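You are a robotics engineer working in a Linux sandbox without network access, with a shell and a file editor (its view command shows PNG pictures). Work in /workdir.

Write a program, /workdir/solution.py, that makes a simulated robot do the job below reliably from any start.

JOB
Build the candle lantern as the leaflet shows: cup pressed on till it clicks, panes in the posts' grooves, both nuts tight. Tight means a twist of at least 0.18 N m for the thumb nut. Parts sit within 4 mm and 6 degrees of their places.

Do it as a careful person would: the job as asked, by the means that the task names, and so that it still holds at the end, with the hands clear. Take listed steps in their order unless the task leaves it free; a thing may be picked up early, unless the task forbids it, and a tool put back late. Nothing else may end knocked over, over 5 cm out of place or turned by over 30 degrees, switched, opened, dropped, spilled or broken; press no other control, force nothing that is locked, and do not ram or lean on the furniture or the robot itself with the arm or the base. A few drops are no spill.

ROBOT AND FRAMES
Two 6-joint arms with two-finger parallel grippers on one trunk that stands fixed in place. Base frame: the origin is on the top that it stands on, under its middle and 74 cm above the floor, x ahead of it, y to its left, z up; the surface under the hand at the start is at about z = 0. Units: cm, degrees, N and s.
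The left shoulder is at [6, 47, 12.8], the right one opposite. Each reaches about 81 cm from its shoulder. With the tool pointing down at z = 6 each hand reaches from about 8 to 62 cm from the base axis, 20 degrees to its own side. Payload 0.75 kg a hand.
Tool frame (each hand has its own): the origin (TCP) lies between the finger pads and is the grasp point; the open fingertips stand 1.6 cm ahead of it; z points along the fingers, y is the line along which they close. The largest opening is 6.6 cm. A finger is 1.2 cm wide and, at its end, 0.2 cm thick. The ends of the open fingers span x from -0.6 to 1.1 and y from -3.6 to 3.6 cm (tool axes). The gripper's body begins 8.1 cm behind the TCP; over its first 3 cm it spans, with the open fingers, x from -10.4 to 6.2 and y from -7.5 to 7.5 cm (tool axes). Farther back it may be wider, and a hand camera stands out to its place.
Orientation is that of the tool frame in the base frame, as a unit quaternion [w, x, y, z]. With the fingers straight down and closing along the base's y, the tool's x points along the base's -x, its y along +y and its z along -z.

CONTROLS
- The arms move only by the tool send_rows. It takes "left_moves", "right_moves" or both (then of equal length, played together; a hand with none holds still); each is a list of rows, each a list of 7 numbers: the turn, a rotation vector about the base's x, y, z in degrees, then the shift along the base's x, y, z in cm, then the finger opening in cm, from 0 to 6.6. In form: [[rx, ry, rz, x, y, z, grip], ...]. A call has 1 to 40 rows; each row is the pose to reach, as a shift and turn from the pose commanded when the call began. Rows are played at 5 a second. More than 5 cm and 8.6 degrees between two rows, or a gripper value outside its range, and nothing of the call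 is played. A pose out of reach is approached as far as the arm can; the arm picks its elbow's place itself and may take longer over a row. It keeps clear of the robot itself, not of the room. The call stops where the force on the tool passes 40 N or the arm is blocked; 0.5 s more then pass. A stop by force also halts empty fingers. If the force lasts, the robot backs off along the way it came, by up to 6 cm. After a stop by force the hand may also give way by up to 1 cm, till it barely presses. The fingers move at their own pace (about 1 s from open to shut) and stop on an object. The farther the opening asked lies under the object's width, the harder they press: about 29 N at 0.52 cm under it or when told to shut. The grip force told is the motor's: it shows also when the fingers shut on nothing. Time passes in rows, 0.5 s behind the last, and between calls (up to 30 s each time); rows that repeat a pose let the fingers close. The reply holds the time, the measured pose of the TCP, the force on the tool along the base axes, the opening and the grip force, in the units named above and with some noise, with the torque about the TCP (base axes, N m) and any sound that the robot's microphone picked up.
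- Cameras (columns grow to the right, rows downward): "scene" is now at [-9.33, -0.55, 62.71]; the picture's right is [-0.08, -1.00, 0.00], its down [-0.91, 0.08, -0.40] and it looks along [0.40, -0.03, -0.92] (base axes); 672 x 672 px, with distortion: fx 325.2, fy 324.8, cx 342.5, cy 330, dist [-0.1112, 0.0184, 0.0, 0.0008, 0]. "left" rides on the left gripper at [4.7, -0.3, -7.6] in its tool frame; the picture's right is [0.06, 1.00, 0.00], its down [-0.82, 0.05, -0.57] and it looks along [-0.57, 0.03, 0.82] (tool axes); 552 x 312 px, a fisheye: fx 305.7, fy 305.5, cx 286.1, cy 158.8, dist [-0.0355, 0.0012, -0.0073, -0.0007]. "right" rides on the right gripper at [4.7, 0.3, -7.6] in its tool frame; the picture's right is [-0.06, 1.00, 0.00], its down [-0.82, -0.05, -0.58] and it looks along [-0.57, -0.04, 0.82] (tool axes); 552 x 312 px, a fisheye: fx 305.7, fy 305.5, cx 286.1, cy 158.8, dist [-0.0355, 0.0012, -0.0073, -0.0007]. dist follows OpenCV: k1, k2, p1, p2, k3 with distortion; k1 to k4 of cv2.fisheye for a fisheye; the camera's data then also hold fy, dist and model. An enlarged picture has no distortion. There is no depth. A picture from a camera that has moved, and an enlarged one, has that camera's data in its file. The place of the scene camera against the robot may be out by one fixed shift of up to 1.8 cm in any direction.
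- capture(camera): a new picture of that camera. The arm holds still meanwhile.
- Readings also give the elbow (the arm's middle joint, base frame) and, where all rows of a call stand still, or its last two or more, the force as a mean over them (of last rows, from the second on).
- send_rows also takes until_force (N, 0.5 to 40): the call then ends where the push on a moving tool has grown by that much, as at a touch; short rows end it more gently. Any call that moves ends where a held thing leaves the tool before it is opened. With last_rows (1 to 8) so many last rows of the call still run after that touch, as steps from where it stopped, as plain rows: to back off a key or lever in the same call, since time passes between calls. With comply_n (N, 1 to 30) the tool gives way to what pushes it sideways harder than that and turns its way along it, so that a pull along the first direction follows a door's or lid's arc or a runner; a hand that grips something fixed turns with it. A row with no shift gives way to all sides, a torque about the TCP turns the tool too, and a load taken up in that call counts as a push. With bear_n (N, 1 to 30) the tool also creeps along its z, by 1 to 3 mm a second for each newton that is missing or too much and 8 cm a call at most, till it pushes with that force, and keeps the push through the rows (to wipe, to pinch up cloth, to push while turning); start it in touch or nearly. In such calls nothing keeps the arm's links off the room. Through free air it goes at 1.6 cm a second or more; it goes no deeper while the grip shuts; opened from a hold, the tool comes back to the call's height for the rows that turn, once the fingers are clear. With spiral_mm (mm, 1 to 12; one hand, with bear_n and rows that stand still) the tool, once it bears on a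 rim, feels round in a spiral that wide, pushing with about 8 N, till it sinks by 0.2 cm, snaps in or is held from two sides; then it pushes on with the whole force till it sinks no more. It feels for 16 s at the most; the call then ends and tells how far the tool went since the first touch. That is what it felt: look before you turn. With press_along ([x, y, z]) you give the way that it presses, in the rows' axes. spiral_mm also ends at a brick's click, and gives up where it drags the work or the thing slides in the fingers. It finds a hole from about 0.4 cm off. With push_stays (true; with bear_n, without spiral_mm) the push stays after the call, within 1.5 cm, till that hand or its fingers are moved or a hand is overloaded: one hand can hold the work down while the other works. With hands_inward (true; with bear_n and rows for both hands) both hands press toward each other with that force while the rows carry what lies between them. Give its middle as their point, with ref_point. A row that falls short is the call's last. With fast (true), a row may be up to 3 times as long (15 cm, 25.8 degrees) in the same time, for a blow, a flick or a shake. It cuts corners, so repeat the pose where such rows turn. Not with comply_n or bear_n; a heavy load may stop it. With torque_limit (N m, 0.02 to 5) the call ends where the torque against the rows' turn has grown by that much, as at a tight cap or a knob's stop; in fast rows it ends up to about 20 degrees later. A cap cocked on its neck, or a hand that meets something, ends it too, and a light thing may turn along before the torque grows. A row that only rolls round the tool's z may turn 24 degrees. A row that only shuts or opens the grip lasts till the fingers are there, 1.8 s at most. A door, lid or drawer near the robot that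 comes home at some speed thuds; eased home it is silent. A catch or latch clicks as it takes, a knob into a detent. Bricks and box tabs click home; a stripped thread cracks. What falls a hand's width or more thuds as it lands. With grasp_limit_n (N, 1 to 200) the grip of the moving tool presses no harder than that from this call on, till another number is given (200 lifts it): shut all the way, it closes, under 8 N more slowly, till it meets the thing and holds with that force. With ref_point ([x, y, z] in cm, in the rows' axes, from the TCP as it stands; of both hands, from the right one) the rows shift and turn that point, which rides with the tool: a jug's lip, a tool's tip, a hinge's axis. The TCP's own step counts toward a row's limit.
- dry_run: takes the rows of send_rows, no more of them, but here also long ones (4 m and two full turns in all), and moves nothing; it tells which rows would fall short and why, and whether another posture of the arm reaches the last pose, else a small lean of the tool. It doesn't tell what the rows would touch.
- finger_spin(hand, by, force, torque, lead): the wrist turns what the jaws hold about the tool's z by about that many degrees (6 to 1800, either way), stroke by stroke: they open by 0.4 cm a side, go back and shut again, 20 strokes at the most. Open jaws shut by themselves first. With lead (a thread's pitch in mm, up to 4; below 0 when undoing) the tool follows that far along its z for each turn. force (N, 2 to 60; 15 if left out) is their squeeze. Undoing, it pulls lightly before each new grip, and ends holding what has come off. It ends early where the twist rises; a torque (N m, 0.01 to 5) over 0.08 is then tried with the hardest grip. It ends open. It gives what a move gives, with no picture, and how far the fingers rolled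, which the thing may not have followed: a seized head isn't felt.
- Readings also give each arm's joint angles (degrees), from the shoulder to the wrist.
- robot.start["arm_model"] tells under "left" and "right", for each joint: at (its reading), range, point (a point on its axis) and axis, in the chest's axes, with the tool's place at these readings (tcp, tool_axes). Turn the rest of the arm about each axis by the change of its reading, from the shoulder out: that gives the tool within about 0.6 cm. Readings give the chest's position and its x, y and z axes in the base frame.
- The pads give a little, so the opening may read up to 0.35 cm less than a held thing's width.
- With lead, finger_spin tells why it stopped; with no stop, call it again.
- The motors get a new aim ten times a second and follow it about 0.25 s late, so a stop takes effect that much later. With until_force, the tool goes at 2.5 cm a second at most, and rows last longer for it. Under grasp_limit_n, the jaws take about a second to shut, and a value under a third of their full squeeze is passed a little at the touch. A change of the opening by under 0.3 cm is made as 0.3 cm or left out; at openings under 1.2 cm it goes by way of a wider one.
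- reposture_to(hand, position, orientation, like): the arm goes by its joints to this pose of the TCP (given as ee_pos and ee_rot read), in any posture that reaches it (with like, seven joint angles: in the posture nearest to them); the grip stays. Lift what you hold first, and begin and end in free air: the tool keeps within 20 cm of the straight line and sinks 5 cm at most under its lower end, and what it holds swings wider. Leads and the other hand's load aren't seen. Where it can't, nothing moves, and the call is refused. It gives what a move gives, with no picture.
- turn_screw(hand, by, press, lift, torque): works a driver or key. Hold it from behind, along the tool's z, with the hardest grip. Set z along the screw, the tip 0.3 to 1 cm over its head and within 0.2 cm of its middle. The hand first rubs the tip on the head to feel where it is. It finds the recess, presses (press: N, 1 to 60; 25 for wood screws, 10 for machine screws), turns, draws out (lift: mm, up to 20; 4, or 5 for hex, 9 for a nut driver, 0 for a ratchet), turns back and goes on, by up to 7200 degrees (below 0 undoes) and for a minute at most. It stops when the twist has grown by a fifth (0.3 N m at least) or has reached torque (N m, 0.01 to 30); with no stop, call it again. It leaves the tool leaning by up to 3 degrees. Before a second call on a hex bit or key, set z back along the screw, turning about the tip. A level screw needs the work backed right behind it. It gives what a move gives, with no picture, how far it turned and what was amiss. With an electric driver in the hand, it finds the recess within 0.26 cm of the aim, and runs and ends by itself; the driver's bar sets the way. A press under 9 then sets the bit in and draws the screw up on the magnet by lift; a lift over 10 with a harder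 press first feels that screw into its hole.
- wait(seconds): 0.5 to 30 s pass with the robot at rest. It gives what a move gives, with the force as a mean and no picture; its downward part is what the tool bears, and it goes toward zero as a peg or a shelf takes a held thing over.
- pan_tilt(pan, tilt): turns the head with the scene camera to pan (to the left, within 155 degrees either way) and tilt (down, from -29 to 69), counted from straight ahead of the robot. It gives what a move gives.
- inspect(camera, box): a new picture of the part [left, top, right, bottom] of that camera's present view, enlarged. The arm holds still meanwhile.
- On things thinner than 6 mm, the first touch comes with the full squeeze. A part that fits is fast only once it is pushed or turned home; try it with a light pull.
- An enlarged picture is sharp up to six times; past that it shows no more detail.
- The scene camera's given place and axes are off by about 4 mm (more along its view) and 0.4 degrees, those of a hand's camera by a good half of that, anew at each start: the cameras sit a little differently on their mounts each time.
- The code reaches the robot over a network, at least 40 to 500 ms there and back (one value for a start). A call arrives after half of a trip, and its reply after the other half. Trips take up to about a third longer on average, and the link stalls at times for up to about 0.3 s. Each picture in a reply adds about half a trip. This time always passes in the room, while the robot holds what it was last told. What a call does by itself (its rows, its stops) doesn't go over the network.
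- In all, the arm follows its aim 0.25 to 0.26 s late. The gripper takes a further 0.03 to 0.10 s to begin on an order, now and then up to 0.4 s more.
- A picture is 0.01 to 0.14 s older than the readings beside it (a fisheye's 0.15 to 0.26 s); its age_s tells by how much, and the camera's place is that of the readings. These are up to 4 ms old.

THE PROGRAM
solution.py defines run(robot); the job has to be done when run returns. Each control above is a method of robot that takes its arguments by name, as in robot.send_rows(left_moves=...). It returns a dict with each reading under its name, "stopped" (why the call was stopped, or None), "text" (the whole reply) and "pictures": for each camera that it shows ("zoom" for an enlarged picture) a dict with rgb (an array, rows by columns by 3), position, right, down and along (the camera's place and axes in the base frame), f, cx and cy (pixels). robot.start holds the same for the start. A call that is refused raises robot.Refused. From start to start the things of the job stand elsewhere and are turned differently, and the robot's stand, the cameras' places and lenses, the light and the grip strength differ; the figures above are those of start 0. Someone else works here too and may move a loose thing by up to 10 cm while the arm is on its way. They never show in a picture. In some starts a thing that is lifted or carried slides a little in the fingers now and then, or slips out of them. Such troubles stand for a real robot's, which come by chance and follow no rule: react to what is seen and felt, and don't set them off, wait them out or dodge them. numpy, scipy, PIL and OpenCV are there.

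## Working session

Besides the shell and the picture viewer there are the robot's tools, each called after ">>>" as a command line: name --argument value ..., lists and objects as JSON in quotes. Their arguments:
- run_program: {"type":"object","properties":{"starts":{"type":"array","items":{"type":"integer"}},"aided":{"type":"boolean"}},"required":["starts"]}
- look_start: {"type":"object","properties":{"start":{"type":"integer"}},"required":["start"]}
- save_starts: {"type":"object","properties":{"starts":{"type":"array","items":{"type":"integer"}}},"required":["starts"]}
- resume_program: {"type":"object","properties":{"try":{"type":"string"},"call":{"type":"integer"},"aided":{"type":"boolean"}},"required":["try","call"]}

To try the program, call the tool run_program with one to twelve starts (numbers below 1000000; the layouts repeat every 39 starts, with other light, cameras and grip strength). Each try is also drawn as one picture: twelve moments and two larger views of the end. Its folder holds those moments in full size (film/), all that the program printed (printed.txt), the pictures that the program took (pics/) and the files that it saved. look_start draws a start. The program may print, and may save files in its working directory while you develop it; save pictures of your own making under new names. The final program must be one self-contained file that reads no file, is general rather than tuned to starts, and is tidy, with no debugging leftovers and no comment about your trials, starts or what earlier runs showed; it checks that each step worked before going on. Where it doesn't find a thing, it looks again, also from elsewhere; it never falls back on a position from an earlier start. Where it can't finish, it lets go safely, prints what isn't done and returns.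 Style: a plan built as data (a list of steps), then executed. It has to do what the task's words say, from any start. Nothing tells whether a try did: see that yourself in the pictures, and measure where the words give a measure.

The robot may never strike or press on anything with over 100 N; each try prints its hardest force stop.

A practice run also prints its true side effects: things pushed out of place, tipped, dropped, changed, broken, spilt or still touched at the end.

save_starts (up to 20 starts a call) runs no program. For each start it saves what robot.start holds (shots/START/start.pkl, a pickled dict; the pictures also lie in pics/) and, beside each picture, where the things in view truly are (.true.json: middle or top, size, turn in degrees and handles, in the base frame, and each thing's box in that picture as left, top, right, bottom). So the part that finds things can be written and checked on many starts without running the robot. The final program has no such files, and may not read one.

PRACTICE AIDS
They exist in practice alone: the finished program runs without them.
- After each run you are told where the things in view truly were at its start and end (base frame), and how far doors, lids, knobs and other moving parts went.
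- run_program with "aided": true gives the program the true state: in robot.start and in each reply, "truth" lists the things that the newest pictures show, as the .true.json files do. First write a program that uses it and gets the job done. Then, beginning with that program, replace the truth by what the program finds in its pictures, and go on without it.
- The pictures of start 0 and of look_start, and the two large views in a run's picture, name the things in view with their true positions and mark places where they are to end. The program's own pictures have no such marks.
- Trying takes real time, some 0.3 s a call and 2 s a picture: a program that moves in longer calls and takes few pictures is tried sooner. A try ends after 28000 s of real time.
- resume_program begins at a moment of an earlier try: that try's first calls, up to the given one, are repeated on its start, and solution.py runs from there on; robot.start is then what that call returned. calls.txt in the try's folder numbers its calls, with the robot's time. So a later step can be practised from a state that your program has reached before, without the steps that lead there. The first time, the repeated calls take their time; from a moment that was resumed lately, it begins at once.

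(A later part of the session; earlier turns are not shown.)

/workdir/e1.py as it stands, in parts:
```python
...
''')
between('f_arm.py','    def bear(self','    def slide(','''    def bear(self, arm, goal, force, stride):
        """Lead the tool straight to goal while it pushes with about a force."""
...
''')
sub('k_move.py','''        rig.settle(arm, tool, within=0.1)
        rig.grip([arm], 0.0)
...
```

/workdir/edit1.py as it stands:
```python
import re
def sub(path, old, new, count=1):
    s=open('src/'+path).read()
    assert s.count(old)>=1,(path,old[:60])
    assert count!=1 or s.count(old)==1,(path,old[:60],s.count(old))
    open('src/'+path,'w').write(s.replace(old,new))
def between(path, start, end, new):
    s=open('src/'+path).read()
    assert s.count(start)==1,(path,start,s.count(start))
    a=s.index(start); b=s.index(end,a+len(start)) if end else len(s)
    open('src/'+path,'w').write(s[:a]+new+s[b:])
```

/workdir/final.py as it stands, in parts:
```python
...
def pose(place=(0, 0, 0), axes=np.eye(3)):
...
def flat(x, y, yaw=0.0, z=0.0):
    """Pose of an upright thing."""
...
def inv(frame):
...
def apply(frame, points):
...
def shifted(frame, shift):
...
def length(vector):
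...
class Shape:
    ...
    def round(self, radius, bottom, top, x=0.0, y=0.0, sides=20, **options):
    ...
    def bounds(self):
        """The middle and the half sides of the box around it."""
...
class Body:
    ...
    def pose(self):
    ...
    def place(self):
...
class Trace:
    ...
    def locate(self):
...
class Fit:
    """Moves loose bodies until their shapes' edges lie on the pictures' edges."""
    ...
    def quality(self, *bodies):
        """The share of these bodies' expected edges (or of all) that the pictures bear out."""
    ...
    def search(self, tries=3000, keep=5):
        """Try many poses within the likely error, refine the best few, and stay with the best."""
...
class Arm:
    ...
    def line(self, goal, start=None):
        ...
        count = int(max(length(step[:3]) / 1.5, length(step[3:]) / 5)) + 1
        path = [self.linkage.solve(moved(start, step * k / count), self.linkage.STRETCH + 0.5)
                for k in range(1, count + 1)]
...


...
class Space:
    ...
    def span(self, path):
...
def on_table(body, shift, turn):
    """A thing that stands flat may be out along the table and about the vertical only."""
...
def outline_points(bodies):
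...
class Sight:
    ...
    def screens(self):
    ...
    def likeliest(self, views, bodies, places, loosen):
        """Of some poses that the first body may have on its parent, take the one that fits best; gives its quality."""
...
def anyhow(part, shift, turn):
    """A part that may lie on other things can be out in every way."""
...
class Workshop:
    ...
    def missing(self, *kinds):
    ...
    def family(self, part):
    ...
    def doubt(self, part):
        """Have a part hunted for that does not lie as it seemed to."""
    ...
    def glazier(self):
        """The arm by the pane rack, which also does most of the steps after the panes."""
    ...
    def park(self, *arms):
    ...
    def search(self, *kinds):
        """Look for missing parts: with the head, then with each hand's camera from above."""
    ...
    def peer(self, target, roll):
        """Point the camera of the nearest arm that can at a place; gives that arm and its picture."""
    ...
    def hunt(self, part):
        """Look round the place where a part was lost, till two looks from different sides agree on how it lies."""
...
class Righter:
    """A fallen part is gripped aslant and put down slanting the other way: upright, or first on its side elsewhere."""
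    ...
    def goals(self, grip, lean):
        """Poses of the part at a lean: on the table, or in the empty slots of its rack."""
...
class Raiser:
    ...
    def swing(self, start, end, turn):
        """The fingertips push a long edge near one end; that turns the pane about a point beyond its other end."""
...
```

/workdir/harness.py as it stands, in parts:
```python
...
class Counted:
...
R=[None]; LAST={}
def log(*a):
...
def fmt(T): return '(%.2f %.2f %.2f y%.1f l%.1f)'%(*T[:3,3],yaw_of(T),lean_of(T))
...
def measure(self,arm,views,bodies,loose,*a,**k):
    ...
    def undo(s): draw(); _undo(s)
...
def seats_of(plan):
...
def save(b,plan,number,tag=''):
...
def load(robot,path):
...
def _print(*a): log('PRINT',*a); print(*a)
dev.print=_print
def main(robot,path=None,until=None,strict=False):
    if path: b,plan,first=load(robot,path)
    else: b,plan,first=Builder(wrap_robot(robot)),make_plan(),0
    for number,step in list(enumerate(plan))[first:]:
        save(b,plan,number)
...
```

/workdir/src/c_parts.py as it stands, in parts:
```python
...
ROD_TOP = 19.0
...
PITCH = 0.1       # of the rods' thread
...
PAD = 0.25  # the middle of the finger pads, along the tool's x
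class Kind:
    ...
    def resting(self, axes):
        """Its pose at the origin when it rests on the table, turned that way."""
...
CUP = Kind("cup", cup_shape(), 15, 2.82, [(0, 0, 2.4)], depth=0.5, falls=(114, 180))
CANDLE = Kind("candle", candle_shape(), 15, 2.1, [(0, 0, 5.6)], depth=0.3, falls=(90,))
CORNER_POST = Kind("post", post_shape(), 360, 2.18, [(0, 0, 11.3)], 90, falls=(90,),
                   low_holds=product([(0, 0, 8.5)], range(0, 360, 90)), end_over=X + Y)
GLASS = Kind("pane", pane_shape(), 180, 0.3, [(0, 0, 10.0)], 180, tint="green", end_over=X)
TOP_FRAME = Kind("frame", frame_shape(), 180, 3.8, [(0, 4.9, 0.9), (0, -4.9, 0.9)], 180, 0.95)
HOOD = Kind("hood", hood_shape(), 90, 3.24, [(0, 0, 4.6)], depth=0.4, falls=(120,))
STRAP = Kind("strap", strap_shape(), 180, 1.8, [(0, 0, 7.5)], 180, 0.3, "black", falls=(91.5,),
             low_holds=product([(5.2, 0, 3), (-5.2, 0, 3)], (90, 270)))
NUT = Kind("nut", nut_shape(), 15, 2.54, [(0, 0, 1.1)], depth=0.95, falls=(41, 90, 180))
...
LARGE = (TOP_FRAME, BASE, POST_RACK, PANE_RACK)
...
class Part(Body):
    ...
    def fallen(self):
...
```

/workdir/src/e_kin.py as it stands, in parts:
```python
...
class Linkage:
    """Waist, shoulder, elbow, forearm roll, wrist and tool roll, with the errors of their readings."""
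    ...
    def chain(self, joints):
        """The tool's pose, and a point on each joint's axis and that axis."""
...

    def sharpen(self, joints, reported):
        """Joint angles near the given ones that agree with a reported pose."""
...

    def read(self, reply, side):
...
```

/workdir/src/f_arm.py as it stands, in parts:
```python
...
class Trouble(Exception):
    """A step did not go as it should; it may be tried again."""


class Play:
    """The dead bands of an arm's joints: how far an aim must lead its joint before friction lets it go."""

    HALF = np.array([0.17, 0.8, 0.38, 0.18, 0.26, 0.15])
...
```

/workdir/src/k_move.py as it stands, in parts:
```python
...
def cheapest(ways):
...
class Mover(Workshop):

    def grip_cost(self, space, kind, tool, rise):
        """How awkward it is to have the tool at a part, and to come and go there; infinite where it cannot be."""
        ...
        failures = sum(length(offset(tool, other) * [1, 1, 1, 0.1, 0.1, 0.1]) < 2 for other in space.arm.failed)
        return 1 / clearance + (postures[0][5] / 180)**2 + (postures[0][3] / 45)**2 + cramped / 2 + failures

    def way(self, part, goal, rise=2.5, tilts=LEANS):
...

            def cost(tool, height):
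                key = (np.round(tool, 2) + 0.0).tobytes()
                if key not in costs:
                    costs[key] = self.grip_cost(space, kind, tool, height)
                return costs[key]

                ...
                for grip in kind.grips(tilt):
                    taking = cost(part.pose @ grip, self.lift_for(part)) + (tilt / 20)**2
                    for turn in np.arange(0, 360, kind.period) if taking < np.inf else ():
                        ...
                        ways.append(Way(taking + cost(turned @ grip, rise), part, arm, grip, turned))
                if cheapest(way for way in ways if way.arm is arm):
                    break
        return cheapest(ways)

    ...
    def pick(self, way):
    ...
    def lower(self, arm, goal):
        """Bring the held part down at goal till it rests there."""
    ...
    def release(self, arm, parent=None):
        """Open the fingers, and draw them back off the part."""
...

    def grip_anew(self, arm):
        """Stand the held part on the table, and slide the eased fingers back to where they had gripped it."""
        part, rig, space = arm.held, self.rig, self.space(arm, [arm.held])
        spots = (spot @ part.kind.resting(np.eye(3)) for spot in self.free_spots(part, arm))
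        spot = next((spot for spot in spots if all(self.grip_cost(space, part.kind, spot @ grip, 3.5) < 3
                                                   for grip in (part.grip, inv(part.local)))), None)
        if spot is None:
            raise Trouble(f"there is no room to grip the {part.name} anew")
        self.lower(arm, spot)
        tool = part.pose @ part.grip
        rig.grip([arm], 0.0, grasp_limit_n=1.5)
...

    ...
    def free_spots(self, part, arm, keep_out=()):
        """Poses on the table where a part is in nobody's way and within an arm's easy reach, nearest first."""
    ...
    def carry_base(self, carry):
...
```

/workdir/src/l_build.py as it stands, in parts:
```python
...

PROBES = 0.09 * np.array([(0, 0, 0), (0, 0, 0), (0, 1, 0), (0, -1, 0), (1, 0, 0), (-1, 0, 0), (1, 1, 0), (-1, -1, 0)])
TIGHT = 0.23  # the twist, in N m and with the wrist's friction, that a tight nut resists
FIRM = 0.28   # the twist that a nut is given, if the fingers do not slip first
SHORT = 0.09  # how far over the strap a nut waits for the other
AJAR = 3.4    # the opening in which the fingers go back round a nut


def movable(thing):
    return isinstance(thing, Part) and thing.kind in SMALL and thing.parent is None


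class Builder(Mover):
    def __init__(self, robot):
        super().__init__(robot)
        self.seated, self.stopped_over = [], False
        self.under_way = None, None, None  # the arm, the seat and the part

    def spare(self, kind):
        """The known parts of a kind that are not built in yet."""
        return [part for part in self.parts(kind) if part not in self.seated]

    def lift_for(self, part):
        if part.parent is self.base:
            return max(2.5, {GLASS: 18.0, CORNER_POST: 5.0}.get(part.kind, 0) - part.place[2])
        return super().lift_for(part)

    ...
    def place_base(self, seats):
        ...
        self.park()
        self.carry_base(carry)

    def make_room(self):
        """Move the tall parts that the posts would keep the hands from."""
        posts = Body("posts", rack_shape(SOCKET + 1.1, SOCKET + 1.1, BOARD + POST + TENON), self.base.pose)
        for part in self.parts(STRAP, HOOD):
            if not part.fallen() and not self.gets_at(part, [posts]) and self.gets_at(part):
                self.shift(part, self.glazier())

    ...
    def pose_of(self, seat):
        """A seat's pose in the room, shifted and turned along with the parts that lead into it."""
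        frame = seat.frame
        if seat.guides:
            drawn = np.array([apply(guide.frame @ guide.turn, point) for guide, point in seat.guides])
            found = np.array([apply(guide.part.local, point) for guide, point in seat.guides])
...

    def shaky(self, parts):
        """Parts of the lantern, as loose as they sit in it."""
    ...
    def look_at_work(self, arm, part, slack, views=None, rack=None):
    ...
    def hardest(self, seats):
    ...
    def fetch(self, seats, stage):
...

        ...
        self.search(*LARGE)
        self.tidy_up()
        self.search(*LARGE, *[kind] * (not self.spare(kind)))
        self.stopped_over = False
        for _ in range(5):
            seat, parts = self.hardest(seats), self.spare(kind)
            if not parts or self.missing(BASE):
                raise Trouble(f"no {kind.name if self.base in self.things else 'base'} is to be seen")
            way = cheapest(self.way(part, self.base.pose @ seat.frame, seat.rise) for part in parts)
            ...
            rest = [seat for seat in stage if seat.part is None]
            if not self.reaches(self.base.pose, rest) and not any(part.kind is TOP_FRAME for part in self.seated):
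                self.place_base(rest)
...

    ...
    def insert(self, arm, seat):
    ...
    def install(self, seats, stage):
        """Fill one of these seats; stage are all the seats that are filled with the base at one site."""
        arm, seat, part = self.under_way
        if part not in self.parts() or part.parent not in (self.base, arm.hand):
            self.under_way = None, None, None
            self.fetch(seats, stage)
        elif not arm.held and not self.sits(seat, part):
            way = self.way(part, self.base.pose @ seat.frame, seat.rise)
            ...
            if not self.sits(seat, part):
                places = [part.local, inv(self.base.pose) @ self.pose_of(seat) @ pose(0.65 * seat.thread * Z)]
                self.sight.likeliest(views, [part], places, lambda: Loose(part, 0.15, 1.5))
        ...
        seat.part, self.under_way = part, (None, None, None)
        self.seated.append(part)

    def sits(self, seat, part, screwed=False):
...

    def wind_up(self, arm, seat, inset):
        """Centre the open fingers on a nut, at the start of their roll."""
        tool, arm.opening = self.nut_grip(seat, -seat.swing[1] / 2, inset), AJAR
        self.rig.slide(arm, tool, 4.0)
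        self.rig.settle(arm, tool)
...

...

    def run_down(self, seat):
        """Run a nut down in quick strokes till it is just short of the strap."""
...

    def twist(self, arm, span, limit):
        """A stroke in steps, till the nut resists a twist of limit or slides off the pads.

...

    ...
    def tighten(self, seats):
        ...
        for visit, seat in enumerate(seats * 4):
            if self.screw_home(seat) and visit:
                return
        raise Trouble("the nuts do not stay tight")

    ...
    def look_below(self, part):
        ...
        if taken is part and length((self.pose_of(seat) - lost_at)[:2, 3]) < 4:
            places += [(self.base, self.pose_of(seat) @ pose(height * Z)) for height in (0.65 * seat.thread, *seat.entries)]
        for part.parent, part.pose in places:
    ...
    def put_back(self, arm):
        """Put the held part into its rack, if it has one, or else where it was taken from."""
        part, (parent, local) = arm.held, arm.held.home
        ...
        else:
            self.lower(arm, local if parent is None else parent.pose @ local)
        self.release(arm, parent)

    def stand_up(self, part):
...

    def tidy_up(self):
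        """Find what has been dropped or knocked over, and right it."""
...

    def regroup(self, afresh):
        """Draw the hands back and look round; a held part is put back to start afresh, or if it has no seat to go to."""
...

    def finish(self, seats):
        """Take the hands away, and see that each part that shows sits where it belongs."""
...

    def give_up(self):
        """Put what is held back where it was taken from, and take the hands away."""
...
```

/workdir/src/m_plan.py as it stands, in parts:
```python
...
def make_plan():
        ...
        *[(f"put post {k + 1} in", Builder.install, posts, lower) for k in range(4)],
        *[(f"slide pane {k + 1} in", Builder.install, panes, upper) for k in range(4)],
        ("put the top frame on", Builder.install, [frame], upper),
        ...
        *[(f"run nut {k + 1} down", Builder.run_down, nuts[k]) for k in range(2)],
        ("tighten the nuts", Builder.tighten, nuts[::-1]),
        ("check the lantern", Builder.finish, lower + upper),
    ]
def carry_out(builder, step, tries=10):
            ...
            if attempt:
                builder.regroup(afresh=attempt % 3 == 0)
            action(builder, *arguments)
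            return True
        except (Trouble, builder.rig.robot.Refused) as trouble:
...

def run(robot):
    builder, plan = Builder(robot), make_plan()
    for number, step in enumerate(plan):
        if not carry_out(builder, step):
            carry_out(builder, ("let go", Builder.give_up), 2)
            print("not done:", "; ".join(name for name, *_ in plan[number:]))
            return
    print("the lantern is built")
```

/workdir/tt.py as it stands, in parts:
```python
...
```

```bash
cd /workdir; sed -n 55,135p runs/072_start160/log.txt | cut -c1-200; sed -n 258,300p runs/072_start160/log.txt | cut -c1-200
```

```text
[43 84s]    map hood (15.20 -34.02 0.00 y-26.1 l0.0)
[43 84s]    map strap (36.61 -2.61 0.00 y0.1 l0.0)
[43 84s]    map cup (32.22 -9.14 -0.00 y0.0 l0.0)
[43 84s]    map candle (15.42 2.10 -0.20 y0.0 l0.0)
[43 84s]    map nut (27.80 17.71 -0.00 y0.0 l0.0)
[43 84s]    map nut (25.82 -17.46 -0.00 y-0.0 l0.0)
[43 84s]    map post (47.14 28.74 2.00 y-179.9 l0.0)
[43 84s]    map post (47.13 34.34 2.00 y-89.9 l0.0)
[43 84s]    map post (47.12 39.94 2.00 y0.1 l0.0)
[43 84s]    map post (47.11 45.54 2.00 y-89.9 l0.0)
[43 84s]    map pane (45.26 -24.42 0.50 y0.0 l0.0)
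[43 84s]    map pane (45.26 -19.42 0.50 y0.0 l0.0)
[43 84s]    map pane (45.26 -14.42 0.50 y0.0 l0.0)
[43 84s]    map pane (45.25 -9.42 0.50 y0.0 l0.0)
[43 84s] WAY cup left 3.0
[47 97s] look l OK cup 0.82/138 | hand [ 0.   -0.02  0.07  0.05  0.02 -0.  ] | cup [-0.02  0.02 -0.   -0.   -0.   -0.  ] 0.1s
[50 100s] look l OK cup 0.79/151 | hand [ 0.    0.    0.01  0.01  0.07 -0.  ] | cup [ 0.   -0.01 -0.   -0.   -0.    0.  ] 0.1s
[51 102s] PRINT press the cup on: the left hand does not reach
[55 113s] still frame 0.95 1.0 [ 0.02 -0.01]
[55 113s] still base 0.89 1.0 [-0.02 -0.01]
[55 113s] still post rack 0.69 1.0 [-0.02 -0.03]
[55 113s] still pane rack 0.66 1.0 [-0.08 -0.12]
[55 113s] still hood 0.9 1.0 [ 0.01 -0.03]
[55 113s] still strap 0.87 1.0 [-0.06  0.02]
[55 113s] still cup 0.74 1.0 [ 0.04 -0.04]
[55 113s] still candle 0.86 1.0 [0.04 0.04]
[55 113s] still nut 0.95 1.0 [-0.01 -0.02]
[55 113s] still nut 0.93 1.0 [-0.  0.]
[55 113s] WAY cup left 4.1
[58 123s] look l OK cup 0.83/119 | hand [ 0.   -0.01  0.02  0.07 -0.03  0.  ] | cup [-0.01  0.01 -0.   -0.    0.    0.  ] 0.1s
[62 130s] PRINT press the cup on: the left hand does not reach
[65 138s] still frame 0.95 1.0 [ 0.02 -0.01]
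[65 138s] still base 0.89 1.0 [-0.02 -0.01]
[65 138s] still post rack 0.7 1.0 [-0.01 -0.03]
[65 138s] still pane rack 0.66 1.0 [-0.07 -0.12]
[65 138s] still hood 0.9 1.0 [ 0.01 -0.02]
[65 138s] still strap 0.87 1.0 [-0.06  0.02]
[65 138s] still cup 0.73 1.0 [ 0.05 -0.04]
[65 138s] still candle 0.85 1.0 [0.04 0.04]
[65 138s] still nut 0.96 1.0 [-0.01 -0.02]
[65 138s] still nut 0.93 1.0 [-0.  0.]
[65 138s] WAY cup left 5.1
[68 148s] look l OK cup 0.85/118 | hand [ 0.   -0.    0.03  0.07  0.01  0.  ] | cup [ 0.02 -0.01 -0.   -0.   -0.   -0.  ] 0.1s
[68 148s] PRINT press the cup on: the left hand does not reach
[71 156s] still frame 0.95 1.0 [ 0.02 -0.01]
[71 156s] still base 0.89 1.0 [-0.02 -0.01]
[71 156s] still post rack 0.7 1.0 [-0.02 -0.03]
[71 156s] still pane rack 0.66 1.0 [-0.07 -0.11]
[71 156s] still hood 0.9 1.0 [ 0.01 -0.02]
[71 156s] still strap 0.86 1.0 [-0.06  0.02]
[71 156s] still cup 0.74 1.0 [ 0.04 -0.04]
[71 156s] still candle 0.85 1.0 [0.03 0.04]
[71 156s] still nut 0.96 1.0 [-0.01 -0.02]
[71 156s] still nut 0.93 1.0 [-0.  0.]
[71 156s] WAY cup left 6.1
[74 166s] look l OK cup 0.83/115 | hand [ 0.   -0.    0.03  0.05  0.01 -0.  ] | cup [-0.05 -0.   -0.   -0.   -0.    0.  ] 0.1s
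[77 170s] look l OK cup 0.80/153 | hand [-0.    0.   -0.04 -0.03 -0.    0.  ] | cup [ 0.01  0.    0.    0.    0.   -0.  ] 0.1s
[86 183s] PRINT press the cup on: the left hand does not reach
[88 185s] still frame 0.94 0.56 [ 0.02 -0.02]
[88 185s] still base 0.93 0.16 [-0.03  0.01]
[88 185s] still post rack 0.67 0.77 [ 0.   -0.01]
[88 185s] still pane rack 0.65 0.67 [-0.09 -0.16]
[88 185s] still hood 0.9 1.0 [ 0.01 -0.03]
[88 185s] still strap 0.95 0.31 [-0.05  0.02]
[88 185s] still candle 0.84 1.0 [0.02 0.04]
[88 185s] still nut 0.95 1.0 [-0.01 -0.02]
[88 185s] still nut 0.93 1.0 [-0.01  0.  ]
[92 195s] INHAND cup sunk -0.32 [-0.11 -0.04 -0.14  0.87 -0.69  0.84] 0.64
[95 200s] look l OK cup 0.66/261 base 0.84/500 | hand [-0.01  0.05 -0.05 -0.1   0.31 -0.01] | cup [ 0.    0.02  0.05 -0.44 -0.21 -0.01] | base [ 0.01  0.02  0.    0.   -0.   -0.01] 0.4s
[99 204s] look l OK cup 0.65/260 base 0.84/469 | hand [ 0.   -0.02 -0.01 -0.03  0.11 -0.01] | cup [-0.    0.    0.01  0.07  0.01 -0.  ] | base [ 0.   -0.    0.    0.   -0.    0.01] 0.4s
[102 210s] entry 0.7 0.0014748051375961246 [-0.01 -0.01  0.25  0.09  0.02 -0.21]
[105 214s] seated 0.23116927955595 [ 0.04 -0.06  0.23  0.07 -0.06 -0.21]
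[106 216s] press 8 [-1.5  2.6 11.7] [-0.01 -0.02 -0.08] [ 0.08  0.07  0.01 -0.26 -0.08 -0.03]
[107 217s] EXTRA ['heard: snap'] ["left joints allow a turn about the tool's z of", 'heard']
[107 217s] press 13 [ 3.7 -5.4 18.7] [ 0.01  0.06 -0.19] [ 0.28 -0.    0.35 -0.56 -0.37  0.34]
[112 223s] look l OK cup 0.72/272 base 0.84/523 | hand [-0.   -0.01 -0.02  0.01 -0.07 -0.01] | cup [ 0.01 -0.04 -0.01 -0.58  0.82  0.05] | base [ 0.04 -0.04  0.    0.    0.   -0.05] 0.4s
[112 223s] DONE cup [ 0.01 -0.04 -0.01 -0.58  0.82  0.05]
[112 223s] ===== put the candle in  cpu 22 rss 213 01:47
[112 223s] WAY candle left 0.8
[114 228s] look l OK candle 0.68/45 | hand [-0.01  0.01 -0.04 -0.01 -0.03  0.  ] | candle [-0.02 -0.12  0.    0.    0.    0.  ] 0.1s
[118 233s] look l OK candle 0.67/66 | hand [-0.01  0.01 -0.08  0.   -0.07  0.01] | candle [0.02 0.02 0.   0.   0.   0.  ] 0.1s
[546 908s] entry 14.5 -0.29230144103236455 [-0.05 -0.06 13.76 -0.03  0.27  0.16]
[549 910s] look r OK pane 0.80/115 base 0.80/339 cup 0.62/141 candle 0.70/31 | hand [-0.02 -0.   -0.01 -0.01  0.    0.  ] | pane [-0.    0.   -0.   -0.   -0.   -0.01] | base [ 0.   -0.   -0.   -0.   -
[553 917s] entry 13.0 -0.08713084664014836 [ 0.01  0.12 12.46  0.31  0.24 -0.04]
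[555 917s] swung 0.04 0.8 [ 0.03 -0.01 -0.01  0.07  0.06 -0.06]
[575 947s] seated 0.09482302373948281 [0.03 0.18 0.09 0.45 0.21 0.01]
[579 951s] look r OK pane 0.87/97 base 0.84/386 cup 0.70/53 candle 0.72/37 | hand [ 0.04  0.   -0.06 -0.03  0.06 -0.03] | pane [-0.11 -0.1   0.09 -0.29  0.15 -0.24] | base [ 0.01 -0.    0.    0.   -0.
[579 951s] DONE pane 2 [-0.08  0.04  0.18  0.16  0.36  0.05]
[579 951s] ===== put the top frame on  cpu 86 rss 230 02:07
[579 951s] WAY top frame left 1.1
[582 962s] look l OK frame 0.93/192 | hand [ 0.    0.   -0.02 -0.08  0.06  0.  ] | frame [-0.08 -0.05  0.    0.   -0.   -0.06] 0.1s
[586 967s] look l OK frame 0.93/212 | hand [-0.   -0.01  0.01 -0.02  0.03 -0.01] | frame [ 0.02  0.02 -0.    0.   -0.    0.07] 0.1s
[594 980s] INHAND frame sunk -0.04 [ -0.12  -0.02   0.02   0.64 -16.75  -0.11] 0.69
[594 980s] PRINT put the top frame on: there is no room to grip the frame anew
[597 986s] still base 0.71 0.3 [-0.04  0.  ]
[597 986s] still post rack 0.0 0.0 [0. 0.]
[597 986s] still pane rack 0.87 0.62 [-0.    0.06]
[597 986s] still hood 0.9 1.0 [ 0.01 -0.02]
[597 986s] still strap 0.84 0.79 [-0.1   0.15]
[597 986s] still nut 0.96 0.9 [-0.02 -0.02]
[597 986s] still nut 0.0 0.0 [0. 0.]
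[600 988s] INHAND frame sunk 0.02 [-0.03  0.04 -0.   -0.71 -1.14 -0.09] 0.75
[603 996s] INHAND frame sunk -0.01 [-0.01  0.02 -0.01  0.23  0.25  0.17] 0.85
[617 1020s] INHAND frame sunk 0.00 [ -0.14   0.01   0.    -0.03 -16.46   0.24] 0.68
[620 1028s] INHAND frame sunk -0.09 [-0.02  0.03 -0.08  0.19 -0.55  0.03] 0.81
[635 1053s] INHAND frame sunk 0.00 [ -0.14   0.01   0.     0.01 -16.21   0.23] 0.65
[638 1063s] INHAND frame sunk -0.09 [-0.03  0.02 -0.09  0.15 -0.44 -0.01] 0.8
[652 1087s] look l OK frame 0.71/242 base 0.77/147 cup 0.56/33 candle 0.55/18 | hand [-0.01  0.06 -0.07  0.15 -0.08 -0.05] | frame [ 0.06  0.06  0.06 -4.92  4.76  0.76] | base [-0.05 -0.04 -0.   -0.  
[656 1092s] look l OK frame 0.82/241 base 0.76/116 cup 0.69/27 candle 0.64/17 | hand [-0.02 -0.    0.    0.01 -0.12 -0.06] | frame [-0.01 -0.01  0.01 -0.49  0.33  0.01] | base [ 0.02 -0.02 -0.    0.  
[659 1098s] entry 3.8000000000000007 -0.33447982341543536 [-0.05  0.15  3.02  0.11  0.16 -0.16]
[664 1102s] look l OK frame 0.85/244 base 0.78/110 cup 0.64/25 candle 0.65/28 | hand [ 0.01  0.   -0.02  0.09 -0.07 -0.04] | frame [-0.   -0.01 -0.01  0.69 -0.81 -0.1 ] | base [-0.    0.   -0.   -0.  
[670 1118s] entry 1.5 -0.0706666746740332 [-0.07  0.17  0.98  0.65  0.43 -0.05]
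[676 1127s] seated -0.013683976899477535 [ 0.    0.07 -0.01 -0.15 -0.03 -0.22]
[680 1130s] look l OK frame 0.85/303 base 0.75/117 cup 0.71/19 candle 0.58/36 | hand [ 0.01  0.01 -0.01  0.02 -0.04  0.02] | frame [ 0.05 -0.14 -0.01 -0.01 -0.09  0.1 ] | base [-0.02 -0.03 -0.    0.  
[680 1130s] DONE top frame [ 0.05 -0.07 -0.03 -0.15 -0.13 -0.12]
[680 1130s] ===== put the hood in  cpu 99 rss 230 02:12
[680 1130s] WAY hood right 1.8
[683 1142s] look r OK hood 0.87/169 | hand [-0.01  0.   -0.06  0.03 -0.06 -0.  ] | hood [ 0.01 -0.01  0.   -0.    0.    0.01] 0.1s
[685 1144s] look r OK hood 0.85/214 | hand [-0.   -0.01 -0.01  0.02 -0.04 -0.  ] | hood [ 0.    0.02  0.   -0.    0.    0.03] 0.2s
[693 1157s] INHAND hood sunk -0.08 [-0.04 -0.03 -0.04  0.15 -0.2   0.07] 0.82
[696 1160s] look r OK hood 0.73/363 base 0.80/147 frame 0.87/389 cup 0.00/0 | hand [ 0.01 -0.01 -0.   -0.01 -0.1   0.02] | hood [-0.01 -0.   -0.01 -0.1   0.02 -0.  ] | base [ 0.   -0.01 -0.    0.    0
[700 1165s] look r OK hood 0.73/357 base 0.82/138 frame 0.87/397 cup 0.00/0 | hand [-0.02 -0.    0.01 -0.01 -0.03 -0.01] | hood [-0.    0.   -0.    0.    0.01  0.01] | base [-0.    0.   -0.    0.    0
[705 1173s] entry 0.8 0.057926616480074244 [-0.04 -0.03  0.41  0.11  0.02  0.13]
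[709 1179s] seated 0.019453749158012124 [-0.02 -0.01  0.02  0.23  0.03  0.01]
```

```bash
cd /workdir; cp -r src src_bak8; cat > e2.py <<'EOF'
from edit1 import *
sub('c_parts.py','[(0, 0, 7.5)], 180, 0.3, "black"','[(0, 0, 7.5)], 180, 0.75, "black"')
# reach margin
sub('e_kin.py','''    def sharpen(self''','''    def span(self, joints):
        return length(self.chain(joints)[1][3] - self.shoulder)

    def sharpen(self''')
sub('k_move.py','def grip_cost(self, space, kind, tool, rise):','def grip_cost(self, space, kind, tool, rise, easy=Linkage.STRETCH):')
sub('k_move.py','''        return 1 / clearance + (postures[0][5] / 180)**2 + (postures[0][3] / 45)**2 + cramped / 2 + failures
''','''        strain = max(0, max(map(space.linkage.span, postures)) - easy)
        return 1 / clearance + (postures[0][5] / 180)**2 + (postures[0][3] / 45)**2 + cramped / 2 + 5 * strain + failures
''')
sub('k_move.py','''            def cost(tool, height):
                key = (np.round(tool, 2) + 0.0).tobytes()
                if key not in costs:
                    costs[key] = self.grip_cost(space, kind, tool, height)
''','''            def cost(tool, *terms):
                key = (np.round(tool, 2) + 0.0).tobytes(), *terms
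                if key not in costs:
                    costs[key] = self.grip_cost(space, kind, tool, *terms)
''')
sub('k_move.py','taking = cost(part.pose @ grip, self.lift_for(part)) + (tilt / 20)**2','taking = cost(part.pose @ grip, self.lift_for(part), Linkage.STRETCH - 0.7) + (tilt / 20)**2')
sub('k_move.py','''                if cheapest(way for way in ways if way.arm is arm):
                    break
''','''                if any(way.arm is arm and way.cost < 3.5 for way in ways):
                    break
''')
sub('f_arm.py','''    """A step did not go as it should; it may be tried again."""
''','''    """A step did not go as it should; it may be tried again."""


class Setback(Exception):
    """A part that was built in has left its seat, so earlier steps have to be done again."""
''')
# a spot for the held part
sub('k_move.py','''    def grip_anew(self, arm):
        """Stand the held part on the table, and slide the eased fingers back to where they had gripped it."""
        part, rig, space = arm.held, self.rig, self.space(arm, [arm.held])
        spots = (spot @ part.kind.resting(np.eye(3)) for spot in self.free_spots(part, arm))
        spot = next((spot for spot in spots if all(self.grip_cost(space, part.kind, spot @ grip, 3.5) < 3
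                                                   for grip in (part.grip, inv(part.local)))), None)
        if spot is None:
            raise Trouble(f"there is no room to grip the {part.name} anew")
        self.lower(arm, spot)
''','''    def spot_for(self, arm):
        """A pose on the table at which an arm can stand what it holds."""
        part, space = arm.held, self.space(arm, [arm.held])
        for spot in self.free_spots(part, arm):
            for turn in range(0, 360, max(90, part.kind.period)):
                goal = spot @ flat(0, 0, turn) @ part.kind.resting(np.eye(3))
                if all(self.grip_cost(space, part.kind, goal @ grip, 3.5) < 3 for grip in (part.grip, inv(part.local))):
                    return goal
        raise Trouble(f"there is no room to put the {part.name} down")

    def grip_anew(self, arm):
        """Stand the held part on the table, and slide the eased fingers back to where they had gripped it."""
        part, rig = arm.held, self.rig
        self.lower(arm, self.spot_for(arm))
''')
# the builder
sub('l_build.py','''PROBES = 0.09''','''ORDER = (CUP, CANDLE, CORNER_POST, GLASS, TOP_FRAME, HOOD, STRAP, NUT)
PROBES = 0.09''')
sub('l_build.py','self.seated, self.stopped_over = [], False','self.filled, self.stopped_over = [], False')
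sub('l_build.py','''        return [part for part in self.parts(kind) if part not in self.seated]

    def lift_for(self, part):
        if part.parent is self.base:
            return max(2.5, {GLASS: 18.0, CORNER_POST: 5.0}.get(part.kind, 0) - part.place[2])
''','''        return [part for part in self.parts(kind) if all(seat.part is not part for seat in self.filled)]

    def lift_for(self, part):
        if part.parent is self.base:
            clear = {CUP: 0, CANDLE: 6.5, CORNER_POST: 5.0, GLASS: 18.0, HOOD: 0}.get(part.kind, ROD_TOP + 1.0)
            return max(2.5, clear - part.place[2])
''')
sub('l_build.py','''        self.carry_base(carry)
''','''        self.carry_base(carry)
        self.audit()
''')
sub('l_build.py','''        for part in self.parts(STRAP, HOOD):
            if not part.fallen() and not''','''        for part in filter(movable, self.parts(STRAP, HOOD)):
            if not part.fallen() and not''')
sub('l_build.py','''        if seat.guides:
''','''        if seat.guides and all(guide.part for guide, _ in seat.guides):
''')
sub('l_build.py','''        self.tidy_up()
        self.search(*LARGE, *[kind] * (not self.spare(kind)))
''','''        self.tidy_up(kind)
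        self.search(*LARGE, *[kind] * (not self.spare(kind)))
''')
sub('l_build.py','''            seat, parts = self.hardest(seats), self.spare(kind)
''','''            seat, parts = self.hardest(seats), self.spare(kind)
            parts = [part for part in parts if part.parent is self.base] or parts
''')
sub('l_build.py','not any(part.kind is TOP_FRAME for part in self.seated):','self.deck.parent is not self.base:')
sub('l_build.py','''        arm, seat, part = self.under_way
        if part not in self.parts() or part.parent not in (self.base, arm.hand):
''','''        arm, seat, part = self.under_way
        if all(seat.part for seat in seats):
            return
        if part not in self.parts() or part.parent not in (self.base, arm.hand):
''')
sub('l_build.py','''        self.seated.append(part)
''','''        self.filled.append(seat)
''')
sub('l_build.py','''    def wind_up(self, arm, seat, inset):
        """Centre the open fingers on a nut, at the start of their roll."""
        tool, arm.opening = self.nut_grip(seat, -seat.swing[1] / 2, inset), AJAR
''','''    def wind_up(self, arm, seat, inset, sense=1):
        """Centre the open fingers on a nut, at the start of their roll."""
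        tool, arm.opening = self.nut_grip(seat, -sense * seat.swing[1] / 2, inset), AJAR
''')
between('l_build.py','    def run_down(self, seat):','    def twist(self','''    def spin(self, seat, strokes):
        """Turn a nut by some quick strokes, down or, below 0, up."""
        (arm, span), sense = self.reach_nut(seat), np.sign(strokes)
        step = sense * span / 4
        stroke = [(0, 0.0), *[(step, 0.0)] * 4, (0, 0.0), (0, AJAR), *[(-step, AJAR)] * 4]
        self.wind_up(arm, seat, PAD / 3, sense)
        for count in ((abs(strokes) + 1) // 2, abs(strokes) // 2):
            if self.rig.roll(arm, stroke * count + [(0, AJAR)] * 2):
                raise Trouble(f"the {seat.name} does not turn freely")
        rise = min(-strokes * PITCH * span / 360, max(THREAD - self.gap_under(seat), 0))
        seat.part.local = shifted(seat.part.local, rise * Z)
        self.look_at_work(arm, seat.part, 0.7)

    def run_down(self, seat):
        """Run a nut down till it is just short of the strap."""
        advance = PITCH * self.reach_nut(seat)[1] / 360
        for _ in range(12):
            strokes = min(6, round((self.gap_under(seat) - SHORT) / advance))
            log('screw', seat.name, round(self.gap_under(seat), 2), seat.swing[1])
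            if strokes < 2:
                return
            self.spin(seat, strokes)
        raise Trouble(f"the {seat.name} does not run down")

    def run_up(self, seat):
        """Undo a nut till it has risen no more for over two turns."""
        idle = 0
        for _ in range(18):
            self.spin(seat, -6)
            log('unscrew', seat.name, round(self.gap_under(seat), 2), seat.swing[1])
            idle += 6 * seat.swing[1] * (self.gap_under(seat) > THREAD - 0.1)
            if idle > 1000:
                return
        raise Trouble(f"the {seat.name} does not come off")

''')
sub('l_build.py','''SHORT = 0.09 ''','''THREAD = 0.65  # how far over the strap a nut meets its thread
SHORT = 0.09 ''')
between('l_build.py','TIGHT = 0.23','\n\ndef movable','''TIGHT = 0.23   # the twist, in N m and with the wrist's friction, that a tight nut resists
FIRM = 0.28    # the twist that a nut is given, if the fingers do not slip first
THREAD = 0.65  # how far over the strap a nut meets its thread
SHORT = 0.09   # and how far over it a nut waits for the other
AJAR = 3.4     # the opening in which the fingers go back round a nut
''')
sub('l_build.py','pose(0.65 * seat.thread * Z)','pose(THREAD * seat.thread * Z)')
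sub('l_build.py','for height in (0.65 * seat.thread, *seat.entries)]','for height in (THREAD * seat.thread, *seat.entries)]')
sub('l_build.py','''            if self.screw_home(seat) and visit:
                return
''','''            if self.screw_home(seat) and visit and all(self.sits(seat, seat.part, screwed=True) for seat in seats):
                return
''')
sub('l_build.py','''        """Put the held part into its rack, if it has one, or else where it was taken from."""''','''        """Put the held part into its rack, if it has one, or else on the table."""''')
sub('l_build.py','''            self.lower(arm, local if parent is None else parent.pose @ local)
        self.release(arm, parent)
''','''            self.lower(arm, self.spot_for(arm) if parent else local)
        self.release(arm, part.rack)
''')
between('l_build.py','    def tidy_up(self):','    def regroup(','''    def vacate(self, seat):
        seat.part = None
        self.filled.remove(seat)

    def take_off(self, part):
        """Take a part off the lantern, into its rack or onto the table."""
        for seat in [seat for seat in self.filled if seat.part is part]:
            if seat.thread:
                self.run_up(seat)
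            self.vacate(seat)
        for arm in self.arms:
            self.back_off(arm)
        if not part.rack:
            return self.shift(part, self.glazier())
        way = cheapest(self.way(part, slot) for slot in Righter(self, part, self.left).goals(None, 0))
        if not way:
            raise Trouble(f"there is no way to take the {part.name} out")
        self.pick(way)
        self.put_back(way.arm)

    def tidy_up(self, kind):
        """Find what has been dropped or knocked over, and right it; take off what belongs on after a kind of part."""
        for part in self.missing():
            if part.lost and part.kind.holds:
                self.hunt(part)
        for later in ORDER[:ORDER.index(kind):-1]:
            for part in self.parts(later):
                if part.parent is self.base:
                    self.take_off(part)
        for part in sorted(filter(Part.fallen, self.parts()), key=lambda part: -apply(part.pose, part.shape.bounds[0])[2]):
            self.stand_up(part)

''')
between('l_build.py','    def finish(self, seats):','    def give_up(','''    def locate(self, seat, part, overview):
        """Look from close by for a part in or over its seat; gives whether it is there."""
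        first, seated = part.local, inv(self.base.pose) @ self.pose_of(seat)
        for roll in (0, 70, -70):
            arm, view = self.peer(apply(part.pose, part.shape.bounds[0]), roll)
            places = [first, *[seated @ pose(height * Z) for height in (0, *seat.entries)]]
            for shift, turn, least in ((0.15, 1.5, self.sight.GOOD), (0.9, 6, 0.55)):
                self.sight.likeliest([view, overview], [part], places, lambda: anyhow(part, shift, turn))
                if self.sight.measure(arm, [view, overview], [part], [anyhow(part, 0.2, 2)], least):
                    return True
                part.local = first
        return False

    def audit(self):
        """Take the hands away, if they are empty, and see that the parts on the base are still where they were put."""
        parts, (_, last_seat, last) = self.family(self.base), self.under_way
        if self.base not in self.things or len(parts) == 1 or any(arm.held for arm in self.arms):
            return
        for arm in self.arms:
            self.back_off(arm)
        self.park()
        view, loose = self.sight.view(None, outline_points(parts)), [on_table(self.base, 0.3, 1), *self.shaky(parts)]
        fit = Fit([view], parts, loose, self.sight.screens()).search()
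        log('AUDIT', *['%s %.2f/%d' % (part.name, fit.quality(part), fit.seen[part]) for part in parts])
        for item in loose:
            item.undo()
        doubted = [seat for seat in self.filled if fit.seen[seat.part] > 25 and fit.quality(seat.part) < 0.35]
        for seat, part in [(seat, seat.part) for seat in doubted] + [(last_seat, last)] * (last in parts):
            if not self.locate(seat, part, view):
                self.doubt(part)
        gone = [seat for seat in doubted if seat.part not in self.parts() or not self.sits(seat, seat.part)]
        for seat in gone:
            self.vacate(seat)
            self.under_way = None, None, None
        self.park()
        if gone:
            raise Setback("out of its seat: " + ", ".join(seat.name for seat in gone))

''')
between('m_plan.py','''        *[(f"slide pane''','''        # A nut''','''        ("check the posts", Builder.audit),
        *[(f"slide pane {k + 1} in", Builder.install, panes, upper) for k in range(4)],
        ("check the panes", Builder.audit),
        ("put the top frame on", Builder.install, [frame], upper),
        ("put the hood in", Builder.install, [hood], upper),
        ("put the strap on", Builder.install, [strap], upper),
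        ("check the top", Builder.audit),
        *[(f"set nut {k + 1} on its rod", Builder.install, nuts, upper) for k in range(2)],
''')
sub('m_plan.py','''        ("tighten the nuts",''','''        ("check the nuts", Builder.audit),
        ("tighten the nuts",''')
sub('m_plan.py','Builder.finish, lower + upper','Builder.audit')
sub('m_plan.py','''                builder.regroup(afresh=attempt % 3 == 0)
''','''                builder.regroup(afresh=attempt % 3 == 0)
                builder.audit()
''')
between('m_plan.py','def run(robot):',None,'''def run(robot):
    builder, plan = Builder(robot), make_plan()
    steps, first = list(plan), [step[1] for step in plan].index(Builder.install)
    for _ in range(5):
        try:
            while steps and carry_out(builder, steps[0]):
                del steps[0]
            break
        except Setback as setback:
            print(setback)
            steps = plan[first:]
    if steps:
        for _ in range(3):
            if carry_out(builder, ("let go", Builder.give_up), 1):
                break
        print("not done:", "; ".join(name for name, *_ in steps))
    else:
        print("the lantern is built")
''')
EOF
python3 e2.py; python3 - <<'EOF'
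import re
s=open('/workdir/harness.py').read()
a=s.index("    for number,step in list(enumerate(plan))[first:]:"); b=s.index("NAMES={")
s=s[:a]+'''    number,setbacks=first,0
    while number<len(plan):
        step=plan[number]
        save(b,plan,number)
        LAST.update(seats=seats_of(plan),plan=plan)
        if until and step[0].startswith(until): LAST['until']=1; return b
        if step[0]=='press the cup on' and not setbacks:
            for p in b.parts(): log('   map',p.name,fmt(p.pose))
        try: ok=carry_out(b,step,*([1] if strict else []))
        except Setback as e:
            _print('SETBACK',e); setbacks+=1; ok=setbacks<5
            if ok: number=[s[1] for s in plan].index(Builder.install); continue
        except Exception: log(traceback.format_exc()); raise
        if not ok:
            if not strict: carry_out(b,("let go",Builder.give_up),1)
            print('not done:',step[0]); return b
        number+=1
    log('BUILT'); print('built in %.0f s'%R[0].t); return b
'''+s[b:]
open('/workdir/harness.py','w').write(s)
EOF
cat >> upgrade.py <<'EOF'
if not hasattr(b,'filled'):
    b.filled=[s for p in b.seated for s in seats_of(plan).values() if s.part is p]
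EOF
python3 build.py; python3 -c "
import harness as H
b,plan,k=H.load(None,'072_start163/state_272.pkl'); print(b.left.linkage.lengths, [s.name for s in b.filled], plan[k][0])
"; ls runs/072_start163/*.pkl runs/063_start142/*.pkl | tr '\n' ' '
```

```text
3080 lines; long: [(2577, 126)]
[30.59 30.   19.98] ['cup', 'candle', 'post 1', 'post 4', 'post 2', 'post 3'] slide pane 1 in
runs/063_start142/state_0.pkl runs/063_start142/state_123.pkl runs/063_start142/state_18.pkl runs/063_start142/state_182.pkl runs/063_start142/state_217.pkl runs/063_start142/state_250.pkl runs/063_start142/state_284.pkl runs/063_start142/state_364.pkl runs/063_start142/state_416.pkl runs/063_start142/state_43.pkl runs/063_start142/state_473.pkl runs/063_start142/state_5.pkl runs/063_start142/state_527.pkl runs/063_start142/state_588.pkl runs/063_start142/state_617.pkl runs/063_start142/state_651.pkl runs/063_start142/state_687.pkl runs/063_start142/state_719.pkl runs/063_start142/state_768.pkl runs/063_start142/state_810.pkl runs/063_start142/state_89.pkl runs/063_start142/state_922.pkl runs/072_start163/state_0.pkl runs/072_start163/state_129.pkl runs/072_start163/state_166.pkl runs/072_start163/state_18.pkl runs/072_start163/state_203.pkl runs/072_start163/state_236.pkl runs/072_start163/state_272.pkl runs/072_start163/state_421.pkl runs/072_start163/state_43.pkl runs/072_start163/state_476.pkl runs/072_start163/state_5.pkl runs/072_start163/state_534.pkl runs/072_start163/state_81.pkl 
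```

```bash
cd /workdir; sed -i 's/self.linkage.STRETCH + 0.5)/self.linkage.STRETCH + 0.8)/' src/f_arm.py; python3 build.py; sed -n 2577p final.py; python3 tt.py 072_start163 post,base 340 425 | cut -c1-420 | tail -8; grep -n "=====" runs/072_start163/log.txt; cat dev.py | head -30
```

```text
3080 lines; long: [(2577, 126)]
            places += [(self.base, self.pose_of(seat) @ pose(height * Z)) for height in (THREAD * seat.thread, *seat.entries)]
342 [('n base', [39.6, 9.9, 9.5], -90.0, 0), ('r post', [34.8, 5.1, 8.7], 0.0, 0), ('r post', [34.8, 14.7, 8.7], -89.0, 0), ('r post', [44.4, 5.1, 8.7], 90.0, 0), ('r post', [44.4, 14.7, 8.7], -180.0, 0)]
354 [('n base', [15.9, -6.0, 9.5], -136.0, 0), ('r post', [12.6, -12.2, 3.3], 32.0, 90), ('r post', [16.0, 0.8, 8.7], -137.0, 0), ('r post', [15.8, -12.8, 8.7], 44.0, 0), ('r post', [22.7, -6.1, 8.7], 135.0, 0)]
379 [('n base', [15.9, -6.0, 9.5], -136.0, 0), ('r post', [12.6, -12.2, 3.3], 32.0, 90), ('r post', [15.9, 0.8, 8.7], -137.0, 0), ('r post', [15.8, -12.8, 8.7], 44.0, 0), ('r post', [22.7, -6.1, 8.7], 135.0, 0)]
394 [('n base', [15.9, -6.0, 9.5], -136.0, 0), ('r post', [12.6, -12.2, 3.3], 32.0, 90), ('r post', [15.9, 0.7, 8.7], -137.0, 1), ('r post', [15.8, -12.8, 8.7], 44.0, 0), ('r post', [22.6, -6.1, 8.7], 135.0, 1)]
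420 [('n base', [15.9, -6.0, 9.5], -136.0, 0), ('r post', [12.6, -12.2, 3.3], 33.0, 90), ('r post', [15.9, 0.8, 8.7], -136.0, 0), ('r post', [15.8, -12.8, 8.7], 44.0, 0), ('r post', [22.7, -6.0, 8.7], 135.0, 0)]
1:[0 0s] ===== clear the view  cpu 1 rss 101 01:42
2:[5 6s] ===== find the parts  cpu 1 rss 144 01:42
32:[18 6s] ===== learn the arms' errors  cpu 8 rss 217 01:43
45:[43 78s] ===== find the hidden parts  cpu 11 rss 217 01:44
46:[43 78s] ===== press the cup on  cpu 11 rss 217 01:44
79:[81 131s] ===== put the candle in  cpu 14 rss 217 01:46
92:[129 191s] ===== make room round the base  cpu 18 rss 217 01:47
93:[129 191s] ===== put post 1 in  cpu 18 rss 217 01:47
106:[166 250s] ===== put post 2 in  cpu 22 rss 217 01:48
119:[203 307s] ===== put post 3 in  cpu 26 rss 217 01:50
132:[236 352s] ===== put post 4 in  cpu 30 rss 217 01:51
145:[272 406s] ===== slide pane 1 in  cpu 35 rss 217 01:52
177:[421 636s] ===== slide pane 2 in  cpu 56 rss 217 01:59
191:[476 713s] ===== slide pane 3 in  cpu 63 rss 230 02:01
205:[534 791s] ===== slide pane 4 in  cpu 69 rss 230 02:04
import glob,pickle,json,sys,time
for f in sorted(glob.glob('/workdir/src/*.py')): exec(compile(open(f).read(),f,'exec'))
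np.set_printoptions(precision=2,suppress=True,linewidth=180)
from mont import mont
def pics(run): return [l for l in pickle.load(open(run+'/log.pkl','rb')) if l[5] is not None]
def overlay(view,bodies,screens=(),k=1,crop=None,gamma=0.8):
    im=cv2.resize((255*(view.rgb/255)**gamma).astype(np.uint8),None,fx=k,fy=k,interpolation=cv2.INTER_CUBIC)
    allp=[]
    for b in bodies:
        t=Trace(view,b,[*bodies,*screens],4.0)
        if len(t.points)==0: continue
        t.locate(); gap,clear=t.match(3,1); allp.append(t.pixels)
        for p,g,c in zip(t.pixels,gap,clear):
            q=np.rint((p+0.5)*k-0.5).astype(int)
            im[max(q[1],0):q[1]+1+(k>1),max(q[0],0):q[0]+1+(k>1)]=(0,255,0) if abs(g)<1 and c>0.4 else (255,0,255)
    if crop and allp:
        a=np.vstack(allp); c=((a.min(0)+a.max(0))/2*k).astype(int); c=c.clip(crop//2,np.maximum(np.array(im.shape[1::-1])-crop//2,crop//2))
        im=im[max(c[1]-crop//2,0):c[1]+crop//2,max(c[0]-crop//2,0):c[0]+crop//2]
    return im
def filepic(base):
    p=json.load(open(base+'.json')); p['rgb']=cv2.imread(base+'.png')[...,::-1].copy(); return p
def rectify(view,frame,hx,hy,s=40):
    gx,gy=np.meshgrid(np.arange(-hx,hx,1/s),np.arange(hy,-hy,-1/s))
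    px=view.project(apply(frame,np.stack([gx,gy,0*gx],-1))).astype(np.float32)
    return cv2.remap(view.rgb,px,None,cv2.INTER_CUBIC)
def pic_of(run,n):
    calls=[int(l.split()[0]) for l in open('/workdir/runs/%s/calls.txt'%run) if l.split()[-1] in('capture','inspect')]
    files=sorted((f for f in glob.glob('/workdir/runs/%s/pics/*.json'%run) if '.true' not in f),key=lambda f:int(f.split('/')[-1].split('_')[0]))
    return files[len(files)-len(calls)+calls.index(n)][:-5]
```

```bash
cd /workdir; cat > e2.py <<'EOF'
from edit1 import *
sub('l_build.py','''            places += [(self.base, self.pose_of(seat) @ pose(height * Z)) for height in (THREAD * seat.thread, *seat.entries)]
''','''            places += [(self.base, self.pose_of(seat) @ pose(rise * Z)) for rise in (THREAD * seat.thread, *seat.entries)]
''')
EOF
python3 e2.py; python3 build.py
python3 - <<'EOF'
s=open('/workdir/harness.py').read()
s=s.replace("def main(robot,path=None,until=None,strict=False):\n    if path: b,plan,first=load(robot,path)\n","def main(robot,path=None,until=None,strict=False,at=None):\n    if path:\n        b,plan,first=load(robot,path)\n        if at: first=[s[0] for s in plan].index(at)\n")
open('/workdir/harness.py','w').write(s)
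EOF
cat > solution.py <<'EOF'
import sys; sys.path.insert(0,'/workdir')
def run(robot):
    import harness as H
    H.cv2.setNumThreads(1)
    b=H.main(robot,path='072_start163/state_421.pkl',at='check the posts',until='put the top frame')
EOF
```

```text
3080 lines; long: []
```

>>> resume_program --try "072_start163" --call 421 --aided true

```text
start 163: the program ran to its end; ended at 788 s after 107 calls; force stops 0; side effects: lantern pane is still touched; picture: runs/077_start163/film.png
truly, at the start (base frame, cm): lantern base middle [39.5, 10.0, 9.5], turned -90.0 degrees; beeswax candle middle [28.2, 3.4, 3.5], turned 130.0 degrees; corner post middle [47.5, 45.4, 8.5], turned -90.0 degrees; glass pane middle [45.5, -9.4, 7.0], turned 0.0 degrees; corner post middle [47.5, 39.8, 8.5], turned 0.0 degrees; glass pane middle [45.5, -14.4, 7.0], turned 0.0 degrees; corner post middle [47.5, 34.2, 8.5], turned -90.0 degrees; glass pane middle [45.5, -19.6, 7.0], turned 0.0 degrees; corner post middle [47.5, 28.6, 8.5], turned 180.0 degrees; glass pane middle [45.5, -24.4, 7.0], turned 0.0 degrees; top frame middle [31.4, 37.2, 0.8], turned 106.0 degrees; copper hood middle [31.4, -6.8, 2.8], turned 27.0 degrees; strap handle middle [24.5, -17.7, 3.8], turned -18.0 degrees; candle cup middle [24.5, 20.3, 1.7], turned -65.0 degrees; thumb nut middle [55.3, 5.6, 0.8], turned -42.0 degrees; thumb nut middle [41.9, -37.6, 0.8], turned 64.0 degrees
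truly, at the end (base frame, cm): lantern base middle [15.9, -6.0, 9.5], turned -136.0 degrees; beeswax candle middle [15.9, -6.1, 7.1], turned 86.0 degrees; corner post middle [12.6, -12.2, 3.3], turned 33.0 degrees; glass pane middle [45.5, -9.4, 7.0], turned 0.0 degrees; corner post middle [16.0, 0.8, 8.7], turned -134.0 degrees; glass pane middle [45.5, -14.4, 7.0], turned 0.0 degrees; corner post middle [15.8, -12.8, 8.7], turned 44.0 degrees; glass pane middle [45.5, -19.6, 7.0], turned 0.0 degrees; corner post middle [22.7, -6.1, 8.7], turned 131.0 degrees; glass pane middle [45.2, -24.6, 10.6], turned 0.0 degrees; top frame middle [31.4, 37.2, 0.8], turned 106.0 degrees; copper hood middle [31.8, -33.8, 2.8], turned -63.0 degrees; strap handle middle [27.7, -25.9, 3.8], turned 28.0 degrees; candle cup middle [15.9, -6.0, 3.9], turned -80.0 degrees; thumb nut middle [55.3, 5.6, 0.8], turned -42.0 degrees; thumb nut middle [41.9, -37.6, 0.8], turned 64.0 degrees
SETBACK out of its seat: post 4
put post 1 in: the pane or the pane rack is not where it should be
put post 1 in: the pane or the pane rack is not where it should be
put post 1 in: the pane or the pane rack is not where it should be
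put post 1 in: the pane or the pane rack is not where it should be
put post 1 in: the pane or the pane rack is not where it should be
put post 1 in: the pane or the pane rack is not where it should be
put post 1 in: the pane or the pane rack is not where it should be
put post 1 in: the pane or the pane rack is not where it should be
put post 1 in: the pane or the pane rack is not where it should be
put post 1 in: the pane or the pane rack is not where it should be
let go: the pane or the pane rack is not where it should be
not done: put post 1 in
```

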